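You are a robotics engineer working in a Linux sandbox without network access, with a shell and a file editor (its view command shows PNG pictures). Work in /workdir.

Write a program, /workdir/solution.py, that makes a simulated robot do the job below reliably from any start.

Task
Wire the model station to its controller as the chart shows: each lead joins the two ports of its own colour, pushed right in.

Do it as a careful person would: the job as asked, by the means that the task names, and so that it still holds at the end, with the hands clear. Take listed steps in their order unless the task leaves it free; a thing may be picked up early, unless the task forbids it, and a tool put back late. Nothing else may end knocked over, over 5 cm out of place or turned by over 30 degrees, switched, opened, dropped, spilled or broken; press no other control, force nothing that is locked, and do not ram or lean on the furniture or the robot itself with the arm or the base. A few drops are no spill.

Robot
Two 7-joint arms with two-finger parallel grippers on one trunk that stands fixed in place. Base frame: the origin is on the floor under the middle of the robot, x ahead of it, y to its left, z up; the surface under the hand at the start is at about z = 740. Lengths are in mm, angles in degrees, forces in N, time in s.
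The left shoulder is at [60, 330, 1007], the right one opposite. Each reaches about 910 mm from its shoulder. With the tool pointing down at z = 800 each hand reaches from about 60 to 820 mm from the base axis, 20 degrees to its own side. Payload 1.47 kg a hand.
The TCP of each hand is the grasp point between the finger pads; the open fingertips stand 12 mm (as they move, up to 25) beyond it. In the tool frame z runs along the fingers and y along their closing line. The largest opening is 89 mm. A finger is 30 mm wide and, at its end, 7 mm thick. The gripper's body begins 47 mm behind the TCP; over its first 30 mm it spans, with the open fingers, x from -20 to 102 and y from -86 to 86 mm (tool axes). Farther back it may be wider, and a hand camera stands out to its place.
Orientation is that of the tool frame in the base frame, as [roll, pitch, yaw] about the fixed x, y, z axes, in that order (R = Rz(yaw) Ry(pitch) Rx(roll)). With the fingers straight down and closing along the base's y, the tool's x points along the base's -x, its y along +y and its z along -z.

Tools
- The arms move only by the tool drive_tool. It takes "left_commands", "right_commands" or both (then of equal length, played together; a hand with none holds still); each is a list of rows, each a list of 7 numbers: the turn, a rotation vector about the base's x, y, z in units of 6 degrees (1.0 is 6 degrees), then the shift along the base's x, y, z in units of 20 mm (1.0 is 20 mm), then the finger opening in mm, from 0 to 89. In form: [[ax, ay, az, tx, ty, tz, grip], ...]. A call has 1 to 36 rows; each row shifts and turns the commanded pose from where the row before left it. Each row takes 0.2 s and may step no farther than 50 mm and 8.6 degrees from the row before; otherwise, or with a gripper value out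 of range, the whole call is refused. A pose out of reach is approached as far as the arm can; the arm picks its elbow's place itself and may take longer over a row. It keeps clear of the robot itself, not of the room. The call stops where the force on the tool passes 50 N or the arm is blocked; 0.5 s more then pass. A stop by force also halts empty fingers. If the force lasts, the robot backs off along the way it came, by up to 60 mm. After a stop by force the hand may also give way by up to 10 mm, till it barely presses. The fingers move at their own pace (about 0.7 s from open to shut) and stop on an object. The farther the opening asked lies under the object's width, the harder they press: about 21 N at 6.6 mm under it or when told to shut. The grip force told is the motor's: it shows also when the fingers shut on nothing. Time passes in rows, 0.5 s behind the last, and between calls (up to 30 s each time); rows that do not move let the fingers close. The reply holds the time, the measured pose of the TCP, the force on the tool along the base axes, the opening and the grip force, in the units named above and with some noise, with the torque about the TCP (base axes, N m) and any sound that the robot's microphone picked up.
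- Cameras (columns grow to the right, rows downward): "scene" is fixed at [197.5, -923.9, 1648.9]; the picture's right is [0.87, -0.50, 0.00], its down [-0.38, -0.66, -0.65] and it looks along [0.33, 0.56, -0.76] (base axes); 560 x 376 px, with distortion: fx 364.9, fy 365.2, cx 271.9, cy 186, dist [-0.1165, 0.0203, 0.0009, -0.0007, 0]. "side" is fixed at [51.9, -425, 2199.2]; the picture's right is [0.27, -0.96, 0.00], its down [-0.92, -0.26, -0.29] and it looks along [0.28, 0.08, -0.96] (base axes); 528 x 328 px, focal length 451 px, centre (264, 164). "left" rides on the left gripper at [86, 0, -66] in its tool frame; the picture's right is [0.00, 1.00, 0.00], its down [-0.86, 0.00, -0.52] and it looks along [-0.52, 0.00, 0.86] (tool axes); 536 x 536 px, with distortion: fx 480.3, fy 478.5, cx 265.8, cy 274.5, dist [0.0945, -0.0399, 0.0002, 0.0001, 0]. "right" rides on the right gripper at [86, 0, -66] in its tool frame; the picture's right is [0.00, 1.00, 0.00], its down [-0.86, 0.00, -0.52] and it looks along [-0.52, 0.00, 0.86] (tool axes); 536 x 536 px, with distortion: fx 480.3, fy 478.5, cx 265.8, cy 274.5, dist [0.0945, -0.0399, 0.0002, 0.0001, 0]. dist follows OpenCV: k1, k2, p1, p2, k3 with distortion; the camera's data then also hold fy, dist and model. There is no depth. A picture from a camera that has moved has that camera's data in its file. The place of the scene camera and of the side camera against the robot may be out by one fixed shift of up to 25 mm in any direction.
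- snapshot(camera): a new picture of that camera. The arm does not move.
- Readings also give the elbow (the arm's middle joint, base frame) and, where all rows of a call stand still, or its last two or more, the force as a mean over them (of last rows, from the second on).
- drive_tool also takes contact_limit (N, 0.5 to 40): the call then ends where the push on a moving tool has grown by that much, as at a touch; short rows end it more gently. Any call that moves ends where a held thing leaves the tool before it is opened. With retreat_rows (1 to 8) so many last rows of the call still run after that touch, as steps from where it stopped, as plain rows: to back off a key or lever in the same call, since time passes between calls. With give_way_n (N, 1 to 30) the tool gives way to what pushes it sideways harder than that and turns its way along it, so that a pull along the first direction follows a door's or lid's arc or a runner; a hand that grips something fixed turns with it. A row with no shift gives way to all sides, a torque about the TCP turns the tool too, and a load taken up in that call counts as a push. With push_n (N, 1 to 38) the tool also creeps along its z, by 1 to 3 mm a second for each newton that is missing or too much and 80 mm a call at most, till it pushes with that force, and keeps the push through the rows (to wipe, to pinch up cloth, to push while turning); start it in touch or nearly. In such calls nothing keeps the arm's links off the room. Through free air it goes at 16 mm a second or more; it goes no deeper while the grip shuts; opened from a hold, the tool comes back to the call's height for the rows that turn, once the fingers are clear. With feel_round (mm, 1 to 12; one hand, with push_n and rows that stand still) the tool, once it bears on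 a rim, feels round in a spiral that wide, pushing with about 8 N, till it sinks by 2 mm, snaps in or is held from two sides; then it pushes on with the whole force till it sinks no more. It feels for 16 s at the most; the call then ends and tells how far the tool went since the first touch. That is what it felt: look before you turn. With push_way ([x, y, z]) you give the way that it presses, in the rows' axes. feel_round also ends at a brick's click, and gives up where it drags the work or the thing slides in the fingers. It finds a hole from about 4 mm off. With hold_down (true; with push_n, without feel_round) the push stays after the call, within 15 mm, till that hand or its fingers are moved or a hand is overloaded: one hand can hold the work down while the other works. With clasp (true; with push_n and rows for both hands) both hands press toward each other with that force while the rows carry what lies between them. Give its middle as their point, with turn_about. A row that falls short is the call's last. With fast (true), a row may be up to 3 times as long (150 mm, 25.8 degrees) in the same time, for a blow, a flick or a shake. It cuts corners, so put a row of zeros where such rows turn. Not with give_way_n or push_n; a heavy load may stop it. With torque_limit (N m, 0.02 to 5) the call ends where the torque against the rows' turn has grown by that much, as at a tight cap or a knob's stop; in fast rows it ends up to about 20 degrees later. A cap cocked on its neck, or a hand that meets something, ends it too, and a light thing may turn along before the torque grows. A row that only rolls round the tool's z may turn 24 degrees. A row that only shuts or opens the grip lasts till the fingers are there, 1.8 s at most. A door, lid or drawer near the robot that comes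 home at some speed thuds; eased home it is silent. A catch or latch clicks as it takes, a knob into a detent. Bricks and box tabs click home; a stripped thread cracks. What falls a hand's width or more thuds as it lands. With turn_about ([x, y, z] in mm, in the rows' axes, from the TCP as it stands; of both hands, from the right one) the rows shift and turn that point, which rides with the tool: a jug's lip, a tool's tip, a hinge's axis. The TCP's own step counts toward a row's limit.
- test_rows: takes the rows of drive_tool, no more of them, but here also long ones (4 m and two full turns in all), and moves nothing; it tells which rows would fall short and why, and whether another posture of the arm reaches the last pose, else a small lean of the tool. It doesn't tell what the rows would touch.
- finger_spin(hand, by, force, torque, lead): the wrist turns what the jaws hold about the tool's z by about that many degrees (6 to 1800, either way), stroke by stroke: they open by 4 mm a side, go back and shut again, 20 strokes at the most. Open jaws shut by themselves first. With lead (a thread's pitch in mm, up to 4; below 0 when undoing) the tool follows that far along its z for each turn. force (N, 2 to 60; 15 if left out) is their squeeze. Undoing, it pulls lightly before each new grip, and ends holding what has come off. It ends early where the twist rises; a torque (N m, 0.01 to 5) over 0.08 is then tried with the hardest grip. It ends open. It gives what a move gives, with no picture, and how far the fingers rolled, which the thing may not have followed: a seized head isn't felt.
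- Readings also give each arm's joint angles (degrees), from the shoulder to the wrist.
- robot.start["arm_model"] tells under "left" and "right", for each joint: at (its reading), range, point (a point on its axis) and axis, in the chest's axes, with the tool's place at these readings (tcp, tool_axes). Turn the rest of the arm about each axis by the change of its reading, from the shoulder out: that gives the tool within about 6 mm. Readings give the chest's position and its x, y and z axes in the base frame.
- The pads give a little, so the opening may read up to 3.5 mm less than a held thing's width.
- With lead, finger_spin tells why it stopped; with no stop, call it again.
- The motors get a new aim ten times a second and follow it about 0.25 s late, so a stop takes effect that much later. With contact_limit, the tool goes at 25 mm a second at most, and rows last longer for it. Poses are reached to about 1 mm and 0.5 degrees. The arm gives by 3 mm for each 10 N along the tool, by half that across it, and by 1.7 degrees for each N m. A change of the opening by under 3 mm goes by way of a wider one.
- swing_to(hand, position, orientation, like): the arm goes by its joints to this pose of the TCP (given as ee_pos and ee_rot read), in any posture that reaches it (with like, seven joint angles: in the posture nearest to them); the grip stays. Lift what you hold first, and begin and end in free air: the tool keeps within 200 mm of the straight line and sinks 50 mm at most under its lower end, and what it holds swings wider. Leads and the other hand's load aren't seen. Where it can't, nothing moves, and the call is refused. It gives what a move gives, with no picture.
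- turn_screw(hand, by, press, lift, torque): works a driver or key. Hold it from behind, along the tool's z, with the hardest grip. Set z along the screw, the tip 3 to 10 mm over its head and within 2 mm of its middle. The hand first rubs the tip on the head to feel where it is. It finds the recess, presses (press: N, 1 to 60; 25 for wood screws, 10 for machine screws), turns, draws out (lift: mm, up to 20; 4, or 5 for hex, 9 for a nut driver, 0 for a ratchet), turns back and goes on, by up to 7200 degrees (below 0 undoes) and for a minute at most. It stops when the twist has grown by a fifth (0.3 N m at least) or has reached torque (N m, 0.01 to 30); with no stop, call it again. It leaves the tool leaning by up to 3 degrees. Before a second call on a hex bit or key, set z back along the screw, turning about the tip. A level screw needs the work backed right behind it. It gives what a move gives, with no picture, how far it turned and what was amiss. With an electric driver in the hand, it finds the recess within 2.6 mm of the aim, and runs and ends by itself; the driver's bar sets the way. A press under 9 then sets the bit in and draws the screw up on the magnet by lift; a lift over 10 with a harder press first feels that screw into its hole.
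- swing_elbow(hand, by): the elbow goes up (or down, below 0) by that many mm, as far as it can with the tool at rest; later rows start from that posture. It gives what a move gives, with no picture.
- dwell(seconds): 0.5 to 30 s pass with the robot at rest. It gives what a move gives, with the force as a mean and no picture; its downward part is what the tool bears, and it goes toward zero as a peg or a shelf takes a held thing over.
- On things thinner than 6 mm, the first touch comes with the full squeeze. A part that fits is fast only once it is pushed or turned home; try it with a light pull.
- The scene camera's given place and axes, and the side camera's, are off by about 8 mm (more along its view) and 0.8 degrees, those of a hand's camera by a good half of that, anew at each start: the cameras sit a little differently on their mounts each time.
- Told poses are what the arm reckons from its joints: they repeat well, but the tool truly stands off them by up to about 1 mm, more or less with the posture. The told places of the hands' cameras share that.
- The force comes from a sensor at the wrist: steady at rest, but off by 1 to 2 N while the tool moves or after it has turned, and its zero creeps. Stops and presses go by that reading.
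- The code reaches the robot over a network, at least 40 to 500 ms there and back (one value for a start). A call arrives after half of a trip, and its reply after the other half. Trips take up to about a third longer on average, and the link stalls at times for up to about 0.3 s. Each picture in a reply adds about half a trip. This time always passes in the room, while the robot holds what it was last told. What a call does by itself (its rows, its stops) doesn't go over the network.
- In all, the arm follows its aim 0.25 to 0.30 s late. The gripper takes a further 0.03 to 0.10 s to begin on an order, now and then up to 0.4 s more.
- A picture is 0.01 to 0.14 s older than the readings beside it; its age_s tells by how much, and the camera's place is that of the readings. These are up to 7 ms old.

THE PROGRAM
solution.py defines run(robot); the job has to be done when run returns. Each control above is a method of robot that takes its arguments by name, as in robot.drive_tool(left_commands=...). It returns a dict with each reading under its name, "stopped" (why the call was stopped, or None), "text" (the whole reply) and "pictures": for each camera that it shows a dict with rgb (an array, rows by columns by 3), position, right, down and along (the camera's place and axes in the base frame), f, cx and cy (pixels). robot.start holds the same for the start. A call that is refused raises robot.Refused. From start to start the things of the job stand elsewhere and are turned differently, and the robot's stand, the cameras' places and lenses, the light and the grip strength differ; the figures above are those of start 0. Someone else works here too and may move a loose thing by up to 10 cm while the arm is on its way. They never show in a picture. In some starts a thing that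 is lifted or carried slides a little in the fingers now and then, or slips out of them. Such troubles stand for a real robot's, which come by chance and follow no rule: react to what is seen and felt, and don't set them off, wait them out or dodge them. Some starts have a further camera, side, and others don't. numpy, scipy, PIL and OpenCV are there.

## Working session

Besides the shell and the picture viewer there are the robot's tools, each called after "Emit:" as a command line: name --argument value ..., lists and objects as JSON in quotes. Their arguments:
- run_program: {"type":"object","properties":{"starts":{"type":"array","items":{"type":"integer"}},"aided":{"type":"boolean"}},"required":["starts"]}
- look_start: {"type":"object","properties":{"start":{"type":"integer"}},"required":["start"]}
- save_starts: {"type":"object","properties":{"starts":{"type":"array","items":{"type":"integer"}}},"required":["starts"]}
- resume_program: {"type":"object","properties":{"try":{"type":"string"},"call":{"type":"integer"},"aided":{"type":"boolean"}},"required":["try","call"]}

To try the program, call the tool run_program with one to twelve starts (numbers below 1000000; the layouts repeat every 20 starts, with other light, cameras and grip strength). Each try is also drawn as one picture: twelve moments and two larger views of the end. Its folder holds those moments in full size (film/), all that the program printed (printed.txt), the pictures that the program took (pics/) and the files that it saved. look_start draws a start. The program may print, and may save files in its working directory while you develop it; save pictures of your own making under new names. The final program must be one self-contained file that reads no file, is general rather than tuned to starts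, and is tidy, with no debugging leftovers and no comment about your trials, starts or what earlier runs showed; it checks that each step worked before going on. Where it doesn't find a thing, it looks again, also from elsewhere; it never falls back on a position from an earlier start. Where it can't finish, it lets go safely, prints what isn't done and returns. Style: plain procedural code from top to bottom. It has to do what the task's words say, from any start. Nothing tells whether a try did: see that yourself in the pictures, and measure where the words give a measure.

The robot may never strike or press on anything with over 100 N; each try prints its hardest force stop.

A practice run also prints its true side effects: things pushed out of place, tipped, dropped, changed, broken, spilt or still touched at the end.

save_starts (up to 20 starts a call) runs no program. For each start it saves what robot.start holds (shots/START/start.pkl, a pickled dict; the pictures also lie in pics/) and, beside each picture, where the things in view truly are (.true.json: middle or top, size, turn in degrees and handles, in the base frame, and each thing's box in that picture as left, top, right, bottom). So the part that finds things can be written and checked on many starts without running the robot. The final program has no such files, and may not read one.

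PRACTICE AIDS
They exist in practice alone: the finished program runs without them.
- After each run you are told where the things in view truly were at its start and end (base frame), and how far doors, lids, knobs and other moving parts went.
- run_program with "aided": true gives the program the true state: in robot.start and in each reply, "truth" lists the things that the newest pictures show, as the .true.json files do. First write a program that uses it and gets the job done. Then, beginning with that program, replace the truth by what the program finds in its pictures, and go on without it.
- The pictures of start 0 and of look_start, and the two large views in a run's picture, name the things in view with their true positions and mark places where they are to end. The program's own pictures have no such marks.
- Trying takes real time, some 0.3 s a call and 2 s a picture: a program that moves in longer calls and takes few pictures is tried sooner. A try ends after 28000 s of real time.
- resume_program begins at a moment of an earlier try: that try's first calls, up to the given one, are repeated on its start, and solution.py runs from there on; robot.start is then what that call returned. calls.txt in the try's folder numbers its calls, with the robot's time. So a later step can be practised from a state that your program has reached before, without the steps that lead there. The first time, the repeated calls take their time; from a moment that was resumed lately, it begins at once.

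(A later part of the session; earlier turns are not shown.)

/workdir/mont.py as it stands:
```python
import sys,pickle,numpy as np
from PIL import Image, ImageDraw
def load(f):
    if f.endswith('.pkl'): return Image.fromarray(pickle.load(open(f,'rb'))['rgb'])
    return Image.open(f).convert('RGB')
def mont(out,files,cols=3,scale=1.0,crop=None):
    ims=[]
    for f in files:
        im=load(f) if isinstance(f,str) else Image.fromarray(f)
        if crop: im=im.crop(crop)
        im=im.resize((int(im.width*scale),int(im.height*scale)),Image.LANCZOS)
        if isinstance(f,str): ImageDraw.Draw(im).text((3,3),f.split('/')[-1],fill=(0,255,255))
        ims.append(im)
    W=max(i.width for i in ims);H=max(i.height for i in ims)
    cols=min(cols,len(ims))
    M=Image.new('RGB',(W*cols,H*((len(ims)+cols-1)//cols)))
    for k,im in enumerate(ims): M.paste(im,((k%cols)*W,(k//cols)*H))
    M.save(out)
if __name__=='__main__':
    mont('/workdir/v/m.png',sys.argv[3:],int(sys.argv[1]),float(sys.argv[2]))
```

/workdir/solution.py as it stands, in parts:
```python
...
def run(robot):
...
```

```bash
cd /workdir; ls runs; cat runs/*_start14/printed.txt | cut -c1-200; tail -qn1 runs/*/printed.txt
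```

```text
002_start0
003_start0
004_start0
004_start14
004_start18
004_start19
004_start2
004_start4
004_start5
004_start7
ik [ -50.  -35.    0.  130.   -0.   85. -140.] 0.0 35
swing t 6.8 [249.8, 560.4, 1080.1] [-179.9, -0.1, -90.1] F [-1.8, -1.2, -1.2] w 88.8 0.2 q [-45.9, -35.1, -3.4, 129.6, -1.8, 85.4, -138.5] None
ik [  54.    1.    1.  118.  -21.   51. -113.] 0.0 62
swing t 8.8 [400.2, 60.3, 979.7] [-179.8, 20.2, -179.9] F [-0.1, -0.2, 0.5] w 88.8 0.0 q [45.8, 0.7, 9.0, 118.3, -21.5, 51.2, -113.2] None
ik [  27.  -28.    6.  147.  -11.   45. -140.] 0.0 34
swing t 11.0 [399.6, -140.5, 979.5] [180.0, 19.9, 179.9] F [-0.2, -0.3, 0.3] w 88.8 0.1 q [27.8, -28.3, 5.8, 147.1, -11.4, 44.9, -139.6] None
ik [  29.  -47.  -26.  156.  -28.   50. -158.] 0.0 17
swing t 13.2 [400.0, -330.1, 980.2] [180.0, 20.2, 180.0] F [-0.3, -0.1, 0.6] w 88.8 0.1 q [29.4, -47.5, -26.7, 156.1, -28.7, 50.4, -157.8] None
ik [-27. -28.  -6. 147.  11.  45. 140.] 0.0 34
swing t 20.6 [400.1, -519.8, 980.2] [-179.9, 20.1, 179.8] F [-0.1, 0.0, -0.2] w 88.8 0.0 q [-28.6, -28.3, -4.9, 147.1, 12.0, 44.7, 139.5] None
ik [-51.  -2.  -2. 122.  21.  50. 115.] 0.0 59
swing t 23.5 [400.5, -698.9, 980.0] [-179.9, 20.0, -180.0] F [-0.1, 0.2, -0.3] w 88.8 0.2 q [-47.7, -2.6, -5.2, 122.2, 20.5, 49.9, 115.3] None
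ik [-47.  11.   2. 123.  13.  38. 125.] 0.0 50
swing t 25.3 [440.2, -678.8, 869.3] [179.8, 12.1, 179.9] F [0.0, -0.1, -0.4] w 88.8 0.0 q [-47.0, 10.6, 2.0, 123.6, 13.6, 38.1, 124.9] None
ik [-32.  -2.  -1. 140.  12.  33. 137.] 0.0 38
swing t 28.0 [439.7, -560.4, 870.1] [-179.7, 12.0, 180.0] F [0.0, 0.1, 0.1] w 88.8 0.0 q [-38.9, -2.6, 5.9, 140.5, 12.3, 32.4, 137.2] None
ik [-22. -12.   5. 151.   9.  30. 156.] 0.0 19
swing t 30.0 [439.4, -440.5, 870.1] [-179.6, 12.0, 180.0] F [0.0, 0.1, -0.1] w 88.8 0.1 q [-22.8, -12.5, 5.8, 151.4, 8.8, 29.7, 155.8] None
ik [ -9. -16.  10. 154.  11.  30. 157.] 0.0 18
swing t 31.8 [439.7, -319.6, 870.6] [-179.6, 12.1, -165.1] F [-0.3, 0.8, 0.3] w 88.8 0.1 q [-11.1, -16.0, 12.6, 154.3, 11.9, 30.0, 156.7] None
ik [-32. -18.  54. 150.  26.  32. 165.] 0.0 10
swing t 34.2 [439.7, -200.1, 870.4] [-179.9, 12.2, -165.2] F [-0.1, 0.0, -0.1] w 88.8 0.1 q [-32.0, -18.3, 53.2, 149.8, 25.6, 31.6, 165.8] None
ik [ 21.  -2.  12. 140.  -3.  30. 190.] 0.0 -15
swing t 36.5 [440.7, -80.6, 870.2] [-179.8, 11.9, -154.2] F [-0.1, -0.1, 0.1] w 88.8 0.1 q [-52.4, -17.7, 86.6, 138.6, 28.6, 33.7, 167.3] None
ik [ 46.  12.  -3. 123.   8.  34. 155.] 0.0 20
swing t 40.9 [440.4, 40.0, 870.1] [179.8, 12.1, -118.2] F [-0.6, -0.1, 0.2] w 88.8 0.0 q [45.7, 11.5, -2.5, 123.3, 8.0, 34.1, 155.3] None
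ik [ 44.  -0.   0. 112.   0.  68. 154.] 0.0 21
swing t 43.2 [399.9, 0.4, 1000.0] [-180.0, 0.2, -109.9] F [-0.7, -0.3, 0.3] w 88.8 0.0 q [46.0, -0.4, -1.9, 111.9, 0.1, 68.3, 154.0] None
ik [ 55.   4.   0.  98.   0.  78. 145.] 0.0 30
swing t 44.5 [349.7, 80.6, 1050.3] [-179.7, -0.1, -89.8] F [-0.9, -0.2, 0.6] w 88.8 0.0 q [51.0, 4.4, 4.1, 98.1, -0.7, 77.4, 145.1] None
ik [ 29. -29.   0. 130.   0.  79. 119.] 0.0 51
swing t 47.6 [350.6, -169.3, 1049.9] [-180.0, 0.0, -89.8] F [-0.9, -0.2, 0.5] w 88.8 0.1 q [26.9, -28.8, 1.6, 130.3, 0.8, 78.5, 117.9] None
ik [-17. -35.   0. 134.   0.  80.  73.] 0.0 47
swing t 50.1 [349.6, -419.8, 1050.1] [-180.0, 0.1, -89.8] F [-0.9, -0.2, 0.5] w 88.8 0.1 q [-17.6, -34.6, 0.2, 134.3, 0.2, 80.4, 72.4] None
ik [-50. -35.   0. 130.   0.  85. 130.] 0.0 45
swing t 52.8 [250.0, -559.5, 1080.1] [-180.0, 0.4, 179.8] F [-0.3, 0.0, 0.1] w 88.8 0.0 q [-49.4, -35.3, -0.8, 129.8, -0.2, 85.3, 130.1] None
ik [  -9.    9.    8.   88.   -1.   83. -161.] 0.0 14
swing t 54.8 [580.7, 349.0, 1079.7] [179.8, -0.3, -160.1] F [-0.3, -0.2, -0.2] w 88.8 0.1 q [-9.4, 9.1, 8.2, 87.4, -1.4, 84.0, -161.2] None
ik [  28.   25.    0.   65.    0.   90. -152.] 0.0 23
swing t 57.9 [580.4, 51.5, 1080.2] [179.9, -0.1, -179.9] F [-0.2, -0.2, 0.1] w 88.8 0.1 q [26.8, 25.2, 2.0, 64.8, -0.9, 90.1, -151.3] None
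85.70994424819946
27.798526525497437
84.67493987083435
75.31254482269287
85.70994424819946
68.22723698616028
84.82749605178833
80.85001707077026
76.15847110748291
79.6738851070404
68.07103705406189
```

```bash
cd /workdir
python3 mont.py 5 0.7 runs/004_start14/p?.pkl runs/004_start14/t?.pkl runs/004_start14/l?.pkl runs/004_start18/l?.pkl runs/004_start19/l0.pkl runs/004_start2/l0.pkl runs/004_start2/t0.pkl
```

```text
(no output)
```

View /workdir/v/m.png

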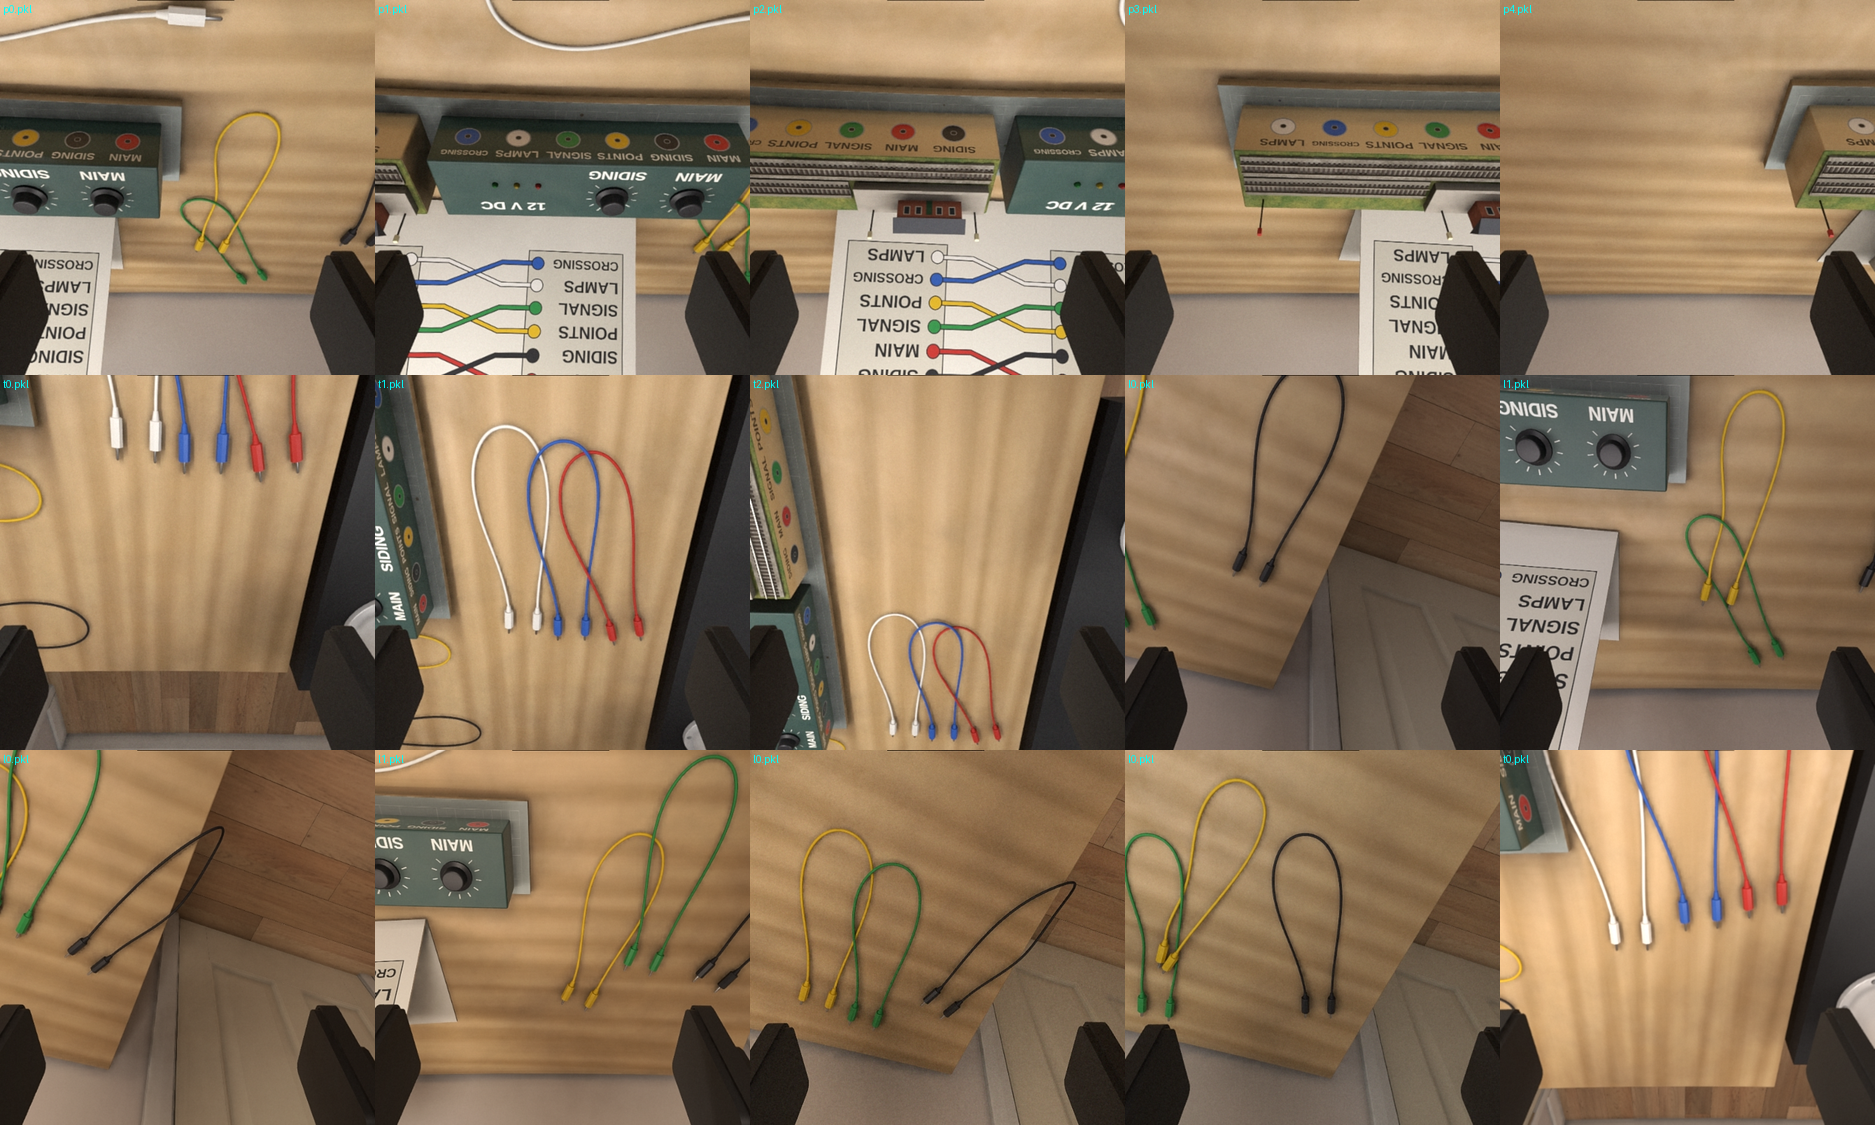

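```bash
cd /workdir; mkdir -p parts; cat > parts/a_head.py <<'E'
"""Wire a model station to its controller: six leads, twelve plugs, each into the port of its colour."""
from types import SimpleNamespace

import cv2
import numpy as np
from scipy import ndimage
from scipy.optimize import least_squares, linear_sum_assignment
from scipy.spatial.transform import Rotation

HANDS = ("right", "left")
COLOURS = ("red", "black", "yellow", "green", "white", "blue")
TABLE_Z = 740.0
UP = np.array([0.0, 0.0, 1.0])


# ---------------------------------------------------------------- geometry

def turn(axis, degrees):
    return Rotation.from_euler(axis, degrees, degrees=True).as_matrix()


def way(heading):
    """Level unit vector with this heading."""
    return np.array([np.cos(np.radians(heading)), np.sin(np.radians(heading)), 0.0])


def heading_of(vector):
    return float(np.degrees(np.arctan2(vector[1], vector[0])))


def wrap(degrees):
    return (degrees + 180) % 360 - 180


def tool_axes(heading, tilt=0.0):
    """Fingers down, camera looking along the heading; tilt swings the fingers toward the heading."""
    return turn("z", heading) @ turn("y", -tilt) @ np.diag([-1.0, 1.0, -1.0])

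E
cat > parts/c_cam.py <<'E'

# ---------------------------------------------------------------- cameras

def make_view(picture, error=np.zeros(6)):
    """A picture with its camera; error is the mount's shift (mm) and turn (degrees) in camera axes."""
    axes = np.array([picture["right"], picture["down"], picture["along"]], float).T
    axes = Rotation.from_matrix(axes).as_matrix()
    return SimpleNamespace(
        picture=picture, rgb=picture["rgb"],
        place=np.array(picture["position"], float) + axes @ error[:3],
        axes=axes @ Rotation.from_rotvec(error[3:], degrees=True).as_matrix(),
        focal=np.array([picture["f"], picture.get("fy", picture["f"])]),
        centre=np.array([picture["cx"], picture["cy"]]),
        dist=np.array(picture.get("dist", np.zeros(5)), float))


def project(view, points):
    """Pixels of points in the base frame; points far outside the view land outside the picture."""
    local = (np.asarray(points, float) - view.place) @ view.axes
    flat = np.clip(local[..., :2] / np.maximum(local[..., 2:], 1e-3), -0.9, 0.9)
    x, y = flat[..., 0], flat[..., 1]
    k1, k2, p1, p2, k3 = view.dist
    r2 = x * x + y * y
    gain = 1 + r2 * (k1 + r2 * (k2 + r2 * k3))
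    bent = np.stack([x * gain + 2 * p1 * x * y + p2 * (r2 + 2 * x * x),
                     y * gain + 2 * p2 * x * y + p1 * (r2 + 2 * y * y)], -1)
    return bent * view.focal + view.centre


def sight(view, pixel):
    """Direction in the base frame in which a pixel looks."""
    lens = np.array([[view.focal[0], 0, view.centre[0]], [0, view.focal[1], view.centre[1]], [0, 0, 1]])
    flat = cv2.undistortPoints(np.array(pixel, float).reshape(1, 1, 2), lens, view.dist).ravel()
    return view.axes @ np.append(flat, 1.0)


def meet(view, pixel, point, normal):
    """Where a pixel's line of sight meets a plane."""
    ray = sight(view, pixel)
    return view.place + ray * ((point - view.place) @ normal) / (ray @ normal)


def sample(image, pixels, outside=0.0):
    """Interpolated values of an image at an array of pixels."""
    pixels = np.asarray(pixels, np.float32)
    grid = pixels.reshape(pixels.shape[0], -1, 2)
    values = cv2.remap(np.asarray(image, np.float32), grid, None, cv2.INTER_LINEAR, borderValue=(outside,) * 4)
    return values.reshape(pixels.shape[:-1] + image.shape[2:])


def log_colour(rgb, blur=0.6):
    return np.log(cv2.GaussianBlur(rgb.astype(np.float32), (0, 0), blur) + 8.0)


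def in_tool_frame(picture, position, axes):
    """The same picture with its camera given in the tool's frame."""
    local = {name: axes.T @ np.array(picture[name]) for name in ("right", "down", "along")}
    return {**picture, **local, "position": axes.T @ (np.array(picture["position"]) - position)}


def finger_outline(opening):
    """Points on three straight edges of each open finger, and points just off the finger beside them."""
    steps = np.linspace(0, 1, 9)[:, None]
    points, beside = [], []
    for side in (-1, 1):
        pad = side * (opening / 2 + REF[0])
        for first, last, outward in (
                ([10, pad, REF[1]], [-10, pad, REF[1]], [0, 0, 1]),
                ([REF[2], pad, 6], [REF[2], pad, -9], [-1, 0, 0]),
                ([15, pad + side * 3.0, REF[3]], [15, pad + side * 5.5, REF[3]], [0, 0, 1])):
            edge = np.array(first) + steps * (np.array(last) - np.array(first))
            along = (edge[-1] - edge[0]) / np.linalg.norm(edge[-1] - edge[0])
            points.append(np.stack([edge, edge + along, edge + outward], 1))
    return np.concatenate(points)


def find_fingers(mount, images, opening):
    """Where the edges of the open fingers show: their points in the tool frame, pixels and normals."""
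    bright = log_colour(np.percentile(images, 75, axis=0), 0.7).mean(2)
    outline = finger_outline(opening)
    view = make_view(mount)
    pixels = project(view, outline)
    normals = (pixels[:, 1] - pixels[:, 0])[:, ::-1] * [1, -1]
    normals *= np.sign(((pixels[:, 2] - pixels[:, 0]) * normals).sum(1, keepdims=True))
    normals /= np.linalg.norm(normals, axis=1, keepdims=True)
    shift = np.zeros(3)
    for reach, step, gap in ((14, 1.0, 4.0), (1.5, 0.25, 1.5)):
        span = np.arange(-reach, reach + 0.01, step)
        shifts = shift + np.stack(np.meshgrid(span, span, span), -1).reshape(-1, 3)
        pixels = project(view, outline[:, 0] - shifts[:, None])
        inner = sample(bright, pixels - gap * normals, 9.0)
        contrast = np.clip(sample(bright, pixels + gap * normals) - inner, 0, 0.7)
        shift = shifts[contrast.sum(1).argmax()]
    pixels = project(view, outline[:, 0] - shift)
    offsets = np.arange(-4, 4.01, 0.25)
    profile = np.exp(sample(bright, pixels[:, None] + offsets[:, None] * normals[:, None]))
    rise = np.maximum(np.gradient(profile, axis=1), 0) ** 3
    clear = profile[:, -3:].mean(1) > 1.4 * profile[:, :3].mean(1)
    found = pixels + normals * ((rise @ offsets) / (rise.sum(1) + 1e-9))[:, None]
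    return SimpleNamespace(mount=mount, points=outline[clear, 0], pixels=found[clear], normals=normals[clear])


def finger_misfit(fingers, error):
    """How badly a mount error explains the fingers' edges, with a pull toward small errors."""
    off = ((project(make_view(fingers.mount, error), fingers.points) - fingers.pixels) * fingers.normals).sum(1)
    return np.concatenate([off / 1.0, error[:3] / 6.0, error[3:] / 0.3])

E
cat > dev.py <<'E'
import glob,pickle,numpy as np
import types
def load(parts=None):
    m=types.ModuleType('m'); m.REF=np.array([0,11.,-15,11.7])
    src=''.join(open(f).read() for f in sorted(glob.glob('/workdir/parts/*.py')))
    exec(compile(src,'parts','exec'),m.__dict__); return m
def L(f): return pickle.load(open(f,'rb'))
np.set_printoptions(precision=2,suppress=True,linewidth=200)
E
cat > t_fing.py <<'E'
from dev import *
m=load()
import glob
data=[]
for f in sorted(glob.glob('shots/*/start.pkl')):
    s=L(f)
    for h in m.HANDS:
        R=m.Rotation.from_euler('xyz',s[h+'_ee_rot'],degrees=True).as_matrix()
        mount=m.in_tool_frame(s['pictures'][h],np.array(s[h+'_ee_pos']),R)
        data.append((f,h,mount,s[h+'_width']))
for h in m.HANDS:
    P=np.array([d[2]['position'] for d in data if d[1]==h]); print(h,P.mean(0),P.std(0))
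    P=np.array([d[2]['along'] for d in data if d[1]==h]); print(h,P.mean(0)*100,P.std(0)*100)
F=[m.find_fingers(d[2],[d[2]['rgb']],d[3]) for d in data]
E=[];RS=[]
for d,f in zip(data,F):
    r=m.least_squares(lambda e:m.finger_misfit(f,e),np.zeros(6),loss='soft_l1')
    E.append(r.x)
    res=r.fun[:-6]
    if len(res)==54: RS.append(res)
    if len(res)<48 or res.std()>1: print(d[0],d[1],len(res),r.x,res.std())
E=np.array(E); print(len(E),E.mean(0),E.std(0), 'tool frame mean',m.make_view(data[0][2]).axes@E.mean(0)[:3]); print(np.median(RS,0).reshape(6,9)); print(np.std(RS,0).mean())
E
time python3 t_fing.py
```

```text
right [ 86.53  -0.   -66.4 ] [0.4  0.38 0.12]
right [-51.7   -0.01  85.6 ] [0.08 0.11 0.05]
left [ 86.5    0.04 -65.97] [0.68 0.53 0.27]
left [-51.72  -0.01  85.59] [0.09 0.11 0.05]
shots/0/start.pkl right 46 [-1.32  1.07  5.28 -0.07  0.07 -0.09] 0.8757422095013065
shots/0/start.pkl left 45 [ 1.33  3.9  -1.6   0.06 -0.11  0.19] 0.6864674327427701
shots/1/start.pkl right 44 [-2.45 -3.77  1.1  -0.04  0.03  0.04] 0.8500740018431308
shots/1/start.pkl left 46 [-0.53 -2.52 -2.08 -0.1  -0.04 -0.07] 0.7544818643880031
shots/10/start.pkl right 34 [ 4.37  0.41  9.85 -0.09 -0.03 -0.23] 0.884763168459059
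shots/10/start.pkl left 37 [ 5.34  2.72  7.82 -0.09  0.05 -0.3 ] 0.8439429205506777
shots/11/start.pkl right 41 [ 0.96 -1.33  2.1   0.02  0.01  0.43] 0.6600166838231869
shots/12/start.pkl right 45 [ 3.77 -2.15  2.65 -0.1   0.05 -0.05] 0.7898847047063163
shots/12/start.pkl left 42 [-1.61 -0.91  3.62 -0.06  0.    0.31] 0.6593908979175841
shots/13/start.pkl right 44 [-3.89 -0.73  4.18 -0.01 -0.02  0.04] 0.904739840192485
shots/13/start.pkl left 48 [-3.84 -2.29 -2.55 -0.06  0.03  0.12] 1.1753849708795152
shots/14/start.pkl left 46 [-0.93 -5.16 -3.77 -0.13  0.01 -0.05] 0.8031660471632763
shots/15/start.pkl right 47 [ 1.06  0.83  1.87 -0.07  0.    0.14] 0.7754815836458193
shots/15/start.pkl left 42 [ 1.77 -1.59  5.92 -0.07  0.12  0.28] 0.7930626141765297
shots/18/start.pkl right 35 [-0.73 -2.1   3.94 -0.02 -0.08 -0.24] 0.8682897233315688
shots/19/start.pkl right 44 [-2.23 -0.1   5.67 -0.06 -0.09 -0.16] 0.8307166338315324
shots/19/start.pkl left 46 [ 0.47 -4.68 -2.8  -0.11 -0.02  0.13] 0.7572735657452251
shots/2/start.pkl right 47 [ 3.23  1.07  1.42  0.01  0.11 -0.05] 1.0036972096823549
shots/2/start.pkl left 34 [-3.37 -3.03  3.27 -0.02 -0.1  -0.08] 0.7563759398439219
shots/3/start.pkl left 45 [ 0.07 -2.7  -0.06 -0.11 -0.   -0.08] 0.8049324718665848
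shots/4/start.pkl right 47 [-6.05 -3.75 -4.34 -0.13 -0.01  0.27] 0.8145559914110622
shots/4/start.pkl left 45 [-2.31 -3.51 -0.28 -0.12 -0.03  0.16] 0.8027372582850056
shots/5/start.pkl right 27 [ 6.22 -7.74  6.    0.04  0.06 -0.09] 0.1437551219726451
shots/6/start.pkl right 47 [-1.04  1.29  4.39 -0.07  0.04 -0.13] 0.8779381651615483
shots/8/start.pkl right 36 [1.54 1.39 6.9  0.02 0.11 0.17] 0.8447836133344094
shots/8/start.pkl left 42 [ 2.05 -0.65  6.16 -0.07  0.02  0.15] 0.7771913305414361
40 [ 0.37 -0.14  0.57 -0.04  0.01 -0.01] [2.85 3.11 4.64 0.05 0.07 0.2 ] tool frame mean [-0.18  0.37  0.56]
[[-0.61 -0.68 -0.5  -0.66 -0.53 -0.66 -0.59 -0.65 -0.63]
 [ 1.44  0.95  1.06  1.1   1.32  1.15  1.13  1.06  1.07]
 [ 0.46  0.42  0.44  0.44  0.44  0.45  0.42  0.4   0.41]
 [-0.39 -0.44 -0.49 -0.56 -0.57 -0.62 -0.63 -0.65 -0.74]
 [ 1.05  1.04  1.17  1.    0.76  1.21  1.14  1.14  1.24]
 [ 0.49  0.42  0.43  0.49  0.46  0.47  0.44  0.41  0.19]]
0.23552737712830632
real	0m15.825s
user	0m11.849s
sys	0m4.491s
```

```bash
cd /workdir; cat > t_mount.py <<'E'
from dev import *
m=load()
for st in (0,7,14):
    P=[]
    for f in sorted(glob.glob(f'runs/004_start{st}/[pqt]?.pkl')):
        p=L(f); mt=m.in_tool_frame(p,*p['pose']); P.append(np.r_[mt['position'],mt['along']*57.3])
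    P=np.array(P); print(st,P.mean(0),P.std(0))
    if st==0: print(P[:,:3].T)
E
python3 t_mount.py
cat > parts/d_ports.py <<'E'

# ---------------------------------------------------------------- ports

DISC = 11.0
PORT_Z = TABLE_Z + 42


def face_picture(view, middle, heading, half_width, half_height, scale):
    """The view laid out on the upright plane through middle that faces against the heading."""
    across = np.arange(-half_width, half_width + 1e-6, scale)
    height = np.arange(-half_height, half_height + 1e-6, scale)
    points = middle + across[None, :, None] * way(heading + 90) + height[:, None, None] * UP
    pixels = project(view, points)
    return sample(log_colour(view.rgb), pixels, np.nan), points


def roundness(image, scale, radius):
    """For each pixel, the share of the colour variation around it that depends on the distance alone."""
    seen = np.isfinite(image[..., 0])
    image = np.nan_to_num(image - np.nanmean(image, (0, 1))).astype(np.float32)
    size = int(radius / scale) + 1
    distance = np.hypot(*np.mgrid[-size:size + 1, -size:size + 1]) * scale
    disc = (distance < radius).astype(np.float32)
    mean = cv2.filter2D(image, -1, disc / disc.sum())
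    total = cv2.filter2D((image ** 2).sum(2), -1, disc / disc.sum()) - (mean ** 2).sum(2)
    explained = np.zeros_like(total)
    for inner in np.arange(0, radius - 1e-6, 1.0):
        ring = ((distance >= inner) & (distance < inner + 1)).astype(np.float32)
        explained += ((cv2.filter2D(image, -1, ring / ring.sum()) - mean) ** 2).sum(2) * ring.sum() / disc.sum()
    whole = cv2.erode(seen.astype(np.uint8), disc.astype(np.uint8), borderValue=0) > 0
    return explained / (total + 0.01) * whole


def spot_discs(view):
    """Rough places of the round marks that a view shows at the ports' height."""
    spots = []
    for x in (500, 545, 590):
        middle = np.array([x, view.place[1], PORT_Z])
        image, points = face_picture(view, middle, 0, 280, 40, 0.8)
        if np.isnan(image).all():
            continue
        score = roundness(image, 0.8, DISC + 3)
        for row, column in zip(*np.nonzero((score == ndimage.maximum_filter(score, 25)) & (score > 0.4))):
            spots.append((score[row, column], meet(view, project(view, points[row, column]), middle, UP)))
    kept = []
    for score, place in sorted(spots, key=lambda spot: -spot[0]):
        if all(np.linalg.norm(place - other) > 15 for other in kept):
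            kept.append(place)
    return kept


def measure_disc(view, place, heading, reach):
    """The pixel at the middle of the port near place, how round it is, and its colour; or None."""
    scale = 0.35
    half = DISC + 3 + reach
    image, points = face_picture(view, place, heading, half, half, scale)
    if np.isnan(image).mean() > 0.3:
        return None
    score = roundness(image, scale, DISC + 2)
    row, column = np.unravel_index(score.argmax(), score.shape)
    around = score[row - 1:row + 2, column - 1:column + 2]
    if score.max() < 0.5 or around.size < 9 or around.min() <= 0:
        return None
    rise, shift = [(line[0] - line[2]) / (2 * (line[0] - 2 * line[1] + line[2])) for line in (around[:, 1], around[1])]
    middle = points[row, column] + scale * (rise * UP + shift * way(heading + 90))
    distance = np.linalg.norm(points - middle, axis=2)
    return SimpleNamespace(pixel=project(view, middle), score=float(score.max()),
                           colour=np.median(image[(distance > 4) & (distance < 8.5)], 0),
                           hole=np.median(image[distance < 1.3], 0))

E
cat > t_ports.py <<'E'
from dev import *
import time
m=load()
for st in (0,2,4,5,7,14,18,19):
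    V=[L(f) for f in sorted(glob.glob(f'runs/004_start{st}/p?.pkl'))]
    mt=m.in_tool_frame(V[0],*V[0]['pose'])
    F=m.find_fingers(mt,[v['rgb'] for v in V],88.8)
    e=m.least_squares(lambda e:m.finger_misfit(F,e),np.zeros(6),loss='soft_l1').x
    t=time.time()
    print(st,e,len(F.points))
    for v in V:
        vw=m.make_view(v,e)
        S=sorted(m.spot_discs(vw),key=lambda p:-p[1])
        out=[]
        for p in S:
            d=m.measure_disc(vw,p,0,3)
            out.append('%d,%d:%s'%(p[0],p[1],'-' if d is None else '%.2f'%d.score))
        print('   ',' '.join(out))
print(time.time()-t)
E
sed -i 's/m.REF=np.array(.*)/m.REF=np.array([0,11.2,-14.5,11.6])/' dev.py; python3 t_ports.py
```

```text
0 [ 86.67  -0.11 -66.35 -29.64   0.01  49.04] [0.3  0.46 0.17 0.07 0.09 0.04]
[[ 86.59  86.13  86.56  86.84  86.71  86.67  86.88  86.81  87.32  86.53  87.07  86.68  86.61  86.07  86.62]
 [ -0.32  -0.3    0.53  -0.13  -0.38  -0.86  -0.59  -0.67  -0.17  -0.26  -0.34   0.54   0.64   0.13   0.52]
 [-66.3  -66.26 -66.43 -66.53 -66.59 -66.4  -66.08 -66.37 -66.51 -66.28 -66.36 -66.2  -66.15 -66.1  -66.65]]
7 [ 86.29  -0.32 -66.32 -29.66   0.05  49.02] [0.3  0.31 0.17 0.04 0.05 0.03]
14 [ 86.78   0.21 -66.42 -29.67  -0.05  49.02] [0.47 0.53 0.33 0.06 0.08 0.03]
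0 [-1.21  1.    5.3  -0.05  0.03 -0.13] 46
    621,108:-
    505,-222:0.80 593,-265:- 506,-268:0.61
    505,-223:0.86 507,-268:0.79 508,-314:0.84 558,-336:- 510,-360:0.66 579,-395:0.87 617,-397:- 511,-406:0.91 580,-418:0.83 580,-441:0.87 512,-451:0.76
    578,-365:0.82 579,-389:0.75 511,-407:0.91 579,-412:0.86 511,-453:0.79 591,-490:0.57 563,-492:- 515,-543:0.93 515,-588:0.91 517,-633:0.87
    513,-549:- 516,-589:0.92 518,-634:0.91 519,-680:0.88 520,-725:0.89 522,-771:0.82
2 [ 2.65  0.89  1.61 -0.03  0.13  0.06] 50
    488,56:0.80 534,49:- 571,35:- 490,10:0.70 538,-29:- 492,-35:0.86 576,-55:- 494,-80:0.63
    491,8:0.76 576,-12:- 493,-37:0.82 540,-45:- 495,-82:0.68 562,-103:0.88 599,-104:- 563,-126:0.82 601,-127:0.62 497,-127:0.91 601,-146:0.54 564,-148:0.90 602,-161:- 499,-173:0.72 503,-262:0.92
    500,-176:0.72 504,-264:0.94 506,-309:0.92 508,-355:0.91 510,-400:0.87 512,-446:0.87
    511,-403:0.90 512,-448:0.91 515,-494:0.82
    
4 [-5.86 -3.19 -4.74 -0.01 -0.02 -0.01] 48
    
    506,-126:0.86 557,-130:- 506,-171:0.75 506,-218:0.88 596,-237:- 506,-264:0.69 575,-314:0.84
    505,-218:0.89 505,-265:0.77 574,-284:0.86 573,-307:0.80 505,-310:0.92 612,-330:0.55 573,-331:0.89 505,-356:0.79 591,-400:- 504,-446:0.93 502,-488:-
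    503,-447:0.93 502,-492:0.93 502,-539:0.92 502,-584:0.90 502,-630:0.91 502,-677:0.83
    501,-585:0.91 500,-631:0.92 500,-676:0.85
5 [ 5.48 -7.64  6.36  0.09  0.05 -0.05] 27
    567,44:- 513,0:0.79 565,-17:- 605,-41:- 513,-45:0.69
    565,13:- 514,-1:0.79 566,-18:- 514,-47:0.80 566,-62:- 515,-93:0.87 567,-111:- 515,-139:0.74 587,-170:0.89 516,-185:0.92 587,-194:0.84 587,-217:0.89 516,-230:0.81
    588,-140:0.83 588,-163:0.75 588,-186:0.84 516,-187:0.91 517,-232:0.81 518,-321:0.94 519,-367:0.92 519,-413:0.90 520,-458:0.86
    519,-367:0.93 519,-414:0.92 520,-459:0.91 520,-505:0.91 521,-551:0.85
    521,-552:0.85 486,-611:-
7 [-1.38  2.66  1.15  0.04  0.02 -0.21] 50
    581,147:- 552,134:- 571,-86:-
    519,-144:0.83 570,-151:- 520,-189:0.79 520,-235:0.86 611,-258:- 521,-281:0.65
    570,-154:- 519,-191:0.84 520,-237:0.90 571,-246:- 520,-282:0.77 591,-305:0.87 521,-327:0.92 589,-328:0.80 591,-351:0.89 521,-373:0.80 504,-386:- 522,-463:0.92
    521,-375:0.79 522,-464:0.94 522,-510:0.92 523,-555:0.89 523,-601:0.86 524,-647:0.88
    523,-556:0.91 524,-602:0.89 524,-648:0.90 524,-694:0.83
14 [ 2.19  3.75  0.96 -0.04  0.02 -0.26] 52
    514,6:0.80 564,-8:- 512,-38:0.72 510,-84:0.84 599,-119:-
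    563,20:- 602,12:- 499,9:- 514,5:0.86 562,-11:- 533,-17:- 513,-39:0.79 511,-85:0.89 559,-102:- 510,-131:0.62 576,-162:0.88 613,-166:- 508,-177:0.90 574,-185:0.84 613,-189:0.59 574,-208:0.89 612,-209:0.50 506,-223:0.73
    575,-156:0.74 508,-178:0.91 574,-180:0.85 507,-224:0.77 503,-313:0.92 502,-358:0.91 500,-404:0.89 498,-450:0.88
    500,-406:0.90 498,-451:0.90 497,-498:0.90 495,-543:0.84
    545,-608:-
18 [-0.94 -2.11  4.31 -0.01  0.01  0.05] 44
    532,14:- 549,-4:- 573,-30:0.85 572,-76:0.75
    573,-33:0.89 572,-78:0.86 572,-124:0.89 572,-169:0.69 571,-215:0.92 571,-261:0.80
    572,-171:0.74 571,-216:0.93 569,-262:0.84 568,-351:0.95 568,-397:0.93 567,-442:0.92 567,-488:0.90
    569,-353:0.95 568,-398:0.94 568,-444:0.93 567,-490:0.92 567,-535:0.92 566,-580:0.84 511,-616:-
    566,-537:0.93 566,-583:0.85 526,-637:-
19 [-2.1  -0.09  5.36 -0.   -0.06 -0.13] 46
    518,80:0.87 570,77:- 570,46:- 518,35:0.73 569,0:- 517,-10:0.85 516,-56:0.63 586,-107:0.85
    517,-11:0.86 568,-14:- 516,-57:0.77 586,-74:0.86 624,-78:- 585,-98:0.79 625,-101:0.63 516,-103:0.92 585,-121:0.88 515,-149:0.79 596,-192:- 514,-239:0.94 513,-284:0.92
    513,-240:0.95 513,-285:0.93 512,-331:0.92 511,-377:0.90 511,-423:0.90 510,-468:0.82
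    511,-378:0.90 511,-424:0.91 510,-470:0.84
    
22.999411582946777
```

```bash
cd /workdir; cat >> parts/d_ports.py <<'E'

def port_row(spots):
    """The largest set of separate spots on one line across the table, from left to right, and its heading."""
    spots = np.array(spots).reshape(-1, 3)
    best, best_heading = [], 0.0
    for heading in np.arange(-20, 20.1, 1.0):
        depth, across = spots @ way(heading), spots @ way(heading + 90)
        for level in depth:
            near = np.nonzero(np.abs(depth - level) < 9)[0]
            near = near[np.argsort(-across[near])]
            groups = np.split(near, np.nonzero(-np.diff(across[near]) > 18)[0] + 1)
            if len(groups) > len(best):
                best, best_heading = [spots[group].mean(0) for group in groups], heading
    return np.array(best), best_heading


def row_heading(places):
    slope = np.polyfit(places[:, 1], places[:, 0], 1)[0]
    return -float(np.degrees(np.arctan(slope)))


def fit_ports(pictures, fingers, error, places):
    """Adjust the ports' places and the camera's mount error to all sightings of the ports."""
    for reach in (7, 3):
        heading = row_heading(places)
        views = [make_view(picture, error) for picture in pictures]
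        seen = [(v, p, measure_disc(view, place, heading, reach))
                for v, view in enumerate(views) for p, place in enumerate(places)]
        seen = [entry for entry in seen if entry[2]]

        def misfit(values):
            moved = [make_view(picture, values[:6]) for picture in pictures]
            points = values[6:].reshape(-1, 3)
            off = [(project(moved[v], points[p]) - disc.pixel) / 0.7 for v, p, disc in seen]
            depth = points @ way(row_heading(points))
            return np.concatenate(off + [finger_misfit(fingers, values[:6]), (depth - depth.mean()) / 0.5,
                                         (points[:, 2] - PORT_Z) / 30])

        fit = least_squares(misfit, np.append(error, places), loss="soft_l1", max_nfev=25)
        error, places = fit.x[:6], fit.x[6:].reshape(-1, 3)
    return error, places, seen, fit.fun[:2 * len(seen)] * 0.7

E
cat > t_ports.py <<'E'
from dev import *
import time
m=load()
out={}
for st in (0,2,4,5,7,14,18,19):
    V=[L(f) for f in sorted(glob.glob(f'runs/004_start{st}/p?.pkl'))]
    Q=[L(f) for f in sorted(glob.glob(f'runs/004_start{st}/q?.pkl'))]
    mt=m.in_tool_frame(V[0],*V[0]['pose'])
    mt['position']=np.mean([m.in_tool_frame(v,*v['pose'])['position'] for v in V+Q],0)
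    F=m.find_fingers(mt,[v['rgb'] for v in V],88.8)
    e=m.least_squares(lambda e:m.finger_misfit(F,e),np.zeros(6),loss='soft_l1').x
    t=time.time()
    S=[p for v in V for p in m.spot_discs(m.make_view(v,e)) if m.measure_disc(m.make_view(v,e),p,0,3)]
    P,hd=m.port_row(S)
    e1,P1,s1,r1=m.fit_ports(V,F,e,P)
    e2,P2,s2,r2=m.fit_ports(V+Q,F,e1,P1)
    F0=m.SimpleNamespace(mount=mt,points=F.points[:1],pixels=F.pixels[:1],normals=F.normals[:1]*0)
    e3,P3,s3,r3=m.fit_ports(V+Q,F0,e2,P2)
    print(st,len(P),'hd %.1f'%m.row_heading(P2),'t %.0f'%(time.time()-t),'fing',e)
    for nm,ee,PP,ss,rr in (('far',e1,P1,s1,r1),('all',e2,P2,s2,r2),('nofing',e3,P3,s3,r3)):
        print('  ',nm,ee,len(ss),'rms %.2f'%rr.std(),'dP',(PP-P2).mean(0),np.abs(PP-P2).max(0))
    print('   z',P2[:,2].round(1),'dy',np.diff(P2[:,1]).round(1))
    if st==0: print(P2[4])
    out[st]=(e2,P2,s2)
pickle.dump(out,open('ports.pkl','wb'))
E
python3 t_ports.py
```

```text
Still running in the background as job /tmp/bash_jobs.1000/573b33ffe021 (pid 1416).
```

```bash
cat /tmp/bash_jobs.1000/573b33ffe021/stdout; kill -- -$(cat /tmp/bash_jobs.1000/573b33ffe021/pid); top -bn1 | head -12
```

```text
top - 05:21:43 up 38 min,  0 users,  load average: 1.27, 1.06, 0.67
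Tasks: 82 total, 1 running, 79 sleep, 0 d-sleep, 0 stopped, 2 zombie
%Cpu(s):  0.0 us,  0.0 sy,  0.0 ni,100.0 id,  0.0 wa,  0.0 hi,  0.0 si,  0.0 st 
MiB Mem :   3984.7 total,   3541.6 free,    271.6 used,    389.3 buff/cache     
MiB Swap:      0.0 total,      0.0 free,      0.0 used.   3713.1 avail Mem 

  PID USER      PR  NI    VIRT    RES    SHR S  %CPU  %MEM     TIME+ COMMAND
    1 root      10 -10   61824  10920   9120 S   0.0   0.3   0:07.73 process_a+
    2 root      20   0       0      0      0 S   0.0   0.0   0:00.00 kthreadd
    3 root      20   0       0      0      0 S   0.0   0.0   0:00.00 pool_work+
    4 root       0 -20       0      0      0 I   0.0   0.0   0:00.00 kworker/R+
    5 root       0 -20       0      0      0 I   0.0   0.0   0:00.00 kworker/R+
```

```bash
cd /workdir; python3 - <<'E'
s=open('parts/d_ports.py').read()
s=s[:s.index('def fit_ports')]+'''def fit_ports(pictures, fingers, error, places):
    """Adjust the ports' places and the camera's mount error to all sightings of the ports."""
    for reach in (7, 3):
        heading = row_heading(places)
        discs = [[measure_disc(make_view(picture, error), place, heading, reach) for place in places]
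                 for picture in pictures]
        seen = np.array([[disc is not None for disc in row] for row in discs])
        pixels = np.array([disc.pixel for row in discs for disc in row if disc])

        def misfit(values):
            points = values[6:].reshape(-1, 3)
            shown = np.array([project(make_view(picture, values[:6]), points) for picture in pictures])
            depth = points @ way(row_heading(points))
            return np.concatenate([(shown[seen] - pixels).ravel() / 0.7, finger_misfit(fingers, values[:6]),
                                   (depth - depth.mean()) / 0.5, (points[:, 2] - PORT_Z) / 30])

        fit = robust_fit(misfit, np.append(error, places))
        error, places = fit[:6], fit[6:].reshape(-1, 3)
    return error, places, discs, misfit(fit)[:2 * len(pixels)] * 0.7

'''
s=s.replace('''    half = DISC + 3 + reach
''','''    half = DISC + 3 + reach
    if np.abs(project(view, place) - view.centre).max() > view.centre.max():
        return None
''')
open('parts/d_ports.py','w').write(s)
s=open('parts/a_head.py').read()
s=s.replace("from scipy.optimize import least_squares, linear_sum_assignment","from scipy.optimize import linear_sum_assignment")
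s+='''
def robust_fit(misfit, values):
    """Values that make the misfits small, with little weight on misfits well over one."""
    values = np.array(values, float)
    for step in range(12):
        off = misfit(values)
        if step % 6 == 0:
            slope = np.array([misfit(values + nudge) - off for nudge in 0.01 * np.eye(len(values))]).T / 0.01
        weighted = slope.T / np.sqrt(1 + (off / 1.5) ** 2)
        values -= np.linalg.solve(weighted @ slope + 1e-6 * np.eye(len(values)), weighted @ off)
    return values

'''
open('parts/a_head.py','w').write(s)
s=open('t_ports.py').read()
s=s.replace("m.least_squares(lambda e:m.finger_misfit(F,e),np.zeros(6),loss='soft_l1').x","m.robust_fit(lambda e:m.finger_misfit(F,e),np.zeros(6))").replace('len(ss)','len(rr)//2')
open('t_ports.py','w').write(s)
E
export OPENBLAS_NUM_THREADS=1; time timeout 500 python3 -u t_ports.py
```

```text
0 12 hd 1.9 t 83 fing [-1.28  1.08  5.43 -0.05  0.03 -0.13]
   far [-1.4   1.08  5.44 -0.06  0.08 -0.15] 18 rms 0.23 dP [ 0.28 -1.13  0.59] [0.78 1.41 1.08]
   all [-2.07  1.33  5.35  0.1   0.39 -0.15] 36 rms 0.33 dP [0. 0. 0.] [0. 0. 0.]
   nofing [-4.22  1.16  4.74 -0.02  0.38 -0.08] 36 rms 0.28 dP [-0.09 -2.21  0.68] [0.26 2.24 0.83]
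   z [780.3 780.3 780.2 780.1 779.9 779.9 779.8 780.  779.9 779.8 779.8 779.4] dy [-45.9 -45.9 -46.  -45.9 -46.1 -89.8 -46.1 -45.9 -46.  -46.  -45.8]
[ 512.21 -405.49  779.94]
2 12 hd 2.8 t 82 fing [ 2.86  0.81  1.18 -0.05  0.16  0.04]
   far [ 2.29  0.79  1.15 -0.06  0.4  -0.02] 19 rms 0.10 dP [-1.12 -0.86 -0.67] [1.28 0.96 1.1 ]
   all [ 1.78  0.21  1.36 -0.4   0.64 -0.01] 36 rms 0.19 dP [0. 0. 0.] [0. 0. 0.]
   nofing [ 2.79 -0.05  2.45 -0.18  0.6   0.01] 36 rms 0.13 dP [-0.23  0.79 -1.65] [0.33 0.82 1.97]
   z [780.6 780.3 780.4 780.3 780.3 780.2 780.  780.1 780.2 780.3 780.2 780.1] dy [-45.9 -46.1 -45.9 -46.  -45.8 -89.9 -46.  -45.9 -46.  -46.  -45.9]
4 12 hd -0.7 t 78 fing [-6.21 -4.02 -4.33 -0.01 -0.02 -0.01]
   far [-5.34 -4.04 -4.39 -0.01 -0.36  0.11] 18 rms 0.19 dP [-0.66 -1.95 -0.25] [1.17 2.14 1.1 ]
   all [-6.51 -4.31 -4.17 -0.17  0.16  0.14] 38 rms 0.31 dP [0. 0. 0.] [0. 0. 0.]
   nofing [-6.63 -4.71 -2.3  -0.03  0.17  0.3 ] 38 rms 0.17 dP [ 0.73  0.01 -2.1 ] [0.82 0.15 2.19]
   z [780.  780.  780.1 780.2 780.1 780.  780.1 780.2 780.1 779.9 780.1 780.3] dy [-46.  -46.1 -46.  -46.  -46.1 -90.2 -46.  -46.  -46.1 -46.  -46. ]
5 12 hd 0.7 t 81 fing [ 5.74 -7.57  6.3   0.08  0.05 -0.05]
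   far [ 5.67 -7.49  6.35  0.09  0.06 -0.14] 20 rms 0.22 dP [0.04 0.04 0.18] [0.24 0.25 0.52]
   all [ 5.69 -7.4   6.33  0.13  0.05 -0.16] 37 rms 0.24 dP [0. 0. 0.] [0. 0. 0.]
   nofing [ 4.84 -6.54  5.05 -0.03  0.06 -0.16] 37 rms 0.24 dP [ 0.18 -0.78  2.06] [0.23 0.8  2.15]
   z [779.8 779.8 780.1 780.1 780.1 780.3 780.3 780.5 780.7 780.7 780.6 780.6] dy [-46.1 -46.2 -46.1 -46.2 -46.1 -90.2 -45.9 -46.1 -45.9 -45.9 -46. ]
7 12 hd 0.6 t 82 fing [-0.65  2.53  1.46  0.05  0.02 -0.21]
   far [-0.66  2.52  1.46  0.04  0.03 -0.2 ] 20 rms 0.18 dP [ 0.67 -1.09  0.5 ] [1.15 1.2  1.25]
   all [-1.27  2.87  1.34  0.24  0.31 -0.2 ] 37 rms 0.24 dP [0. 0. 0.] [0. 0. 0.]
   nofing [-1.71  2.99 -0.02  0.1   0.27 -0.13] 37 rms 0.22 dP [-0.39 -0.65  1.48] [0.48 0.69 1.53]
   z [780.1 780.  780.  780.1 780.1 780.1 779.9 780.1 780.  779.9 779.5 779.8] dy [-46.  -46.  -46.1 -46.  -46.  -89.9 -45.9 -46.  -46.  -45.9 -46.1]
14 12 hd -2.0 t 82 fing [ 2.13  3.6   0.88 -0.04  0.02 -0.26]
   far [ 1.96  3.6   0.88 -0.04  0.09 -0.28] 19 rms 0.06 dP [-0.77 -0.02 -0.63] [1.2  0.51 1.21]
   all [ 1.99  3.16  1.05 -0.29  0.08 -0.27] 35 rms 0.20 dP [0. 0. 0.] [0. 0. 0.]
   nofing [ 2.21  3.03  2.31 -0.16  0.11 -0.25] 35 rms 0.19 dP [ 0.36  0.39 -1.4 ] [0.44 0.44 1.45]
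   z [780.  780.2 780.4 780.3 780.5 780.5 780.5 780.3 780.  780.2 780.6 780.4] dy [-46.  -46.  -46.  -46.  -46.  -89.9 -46.1 -46.2 -46.  -45.9 -45.8]
real	8m20.027s
user	8m11.667s
sys	0m8.174s
```

```bash
cd /workdir
cat > t_prof.py <<'E'
from dev import *
import cProfile,pstats
m=load()
st=0
V=[L(f) for f in sorted(glob.glob(f'runs/004_start{st}/p?.pkl'))]
mt=m.in_tool_frame(V[0],*V[0]['pose'])
def go():
    F=m.find_fingers(mt,[v['rgb'] for v in V],88.8)
    e=m.robust_fit(lambda e:m.finger_misfit(F,e),np.zeros(6))
    S=[p for v in V for p in m.spot_discs(m.make_view(v,e)) if m.measure_disc(m.make_view(v,e),p,0,3)]
    P,hd=m.port_row(S)
    e1,P1,s1,r1=m.fit_ports(V,F,e,P)
cProfile.run('go()','/tmp/p'); pstats.Stats('/tmp/p').sort_stats('tottime').print_stats(6)
E
python3 t_prof.py | tail -12
```

```text
   Ordered by: internal time
   List reduced from 245 to 6 due to restriction <6>

   ncalls  tottime  percall  cumtime  percall filename:lineno(function)
     1320   33.677    0.026   33.677    0.026 {filter2D}
     1527    1.403    0.001    1.552    0.001 parts:67(project)
    12128    0.739    0.000    0.739    0.000 {method 'reduce' of 'numpy.ufunc' objects}
       87    0.261    0.003   34.965    0.402 parts:174(roundness)
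       87    0.247    0.003    0.247    0.003 {erode}
        1    0.206    0.206    1.744    1.744 parts:127(find_fingers)
```

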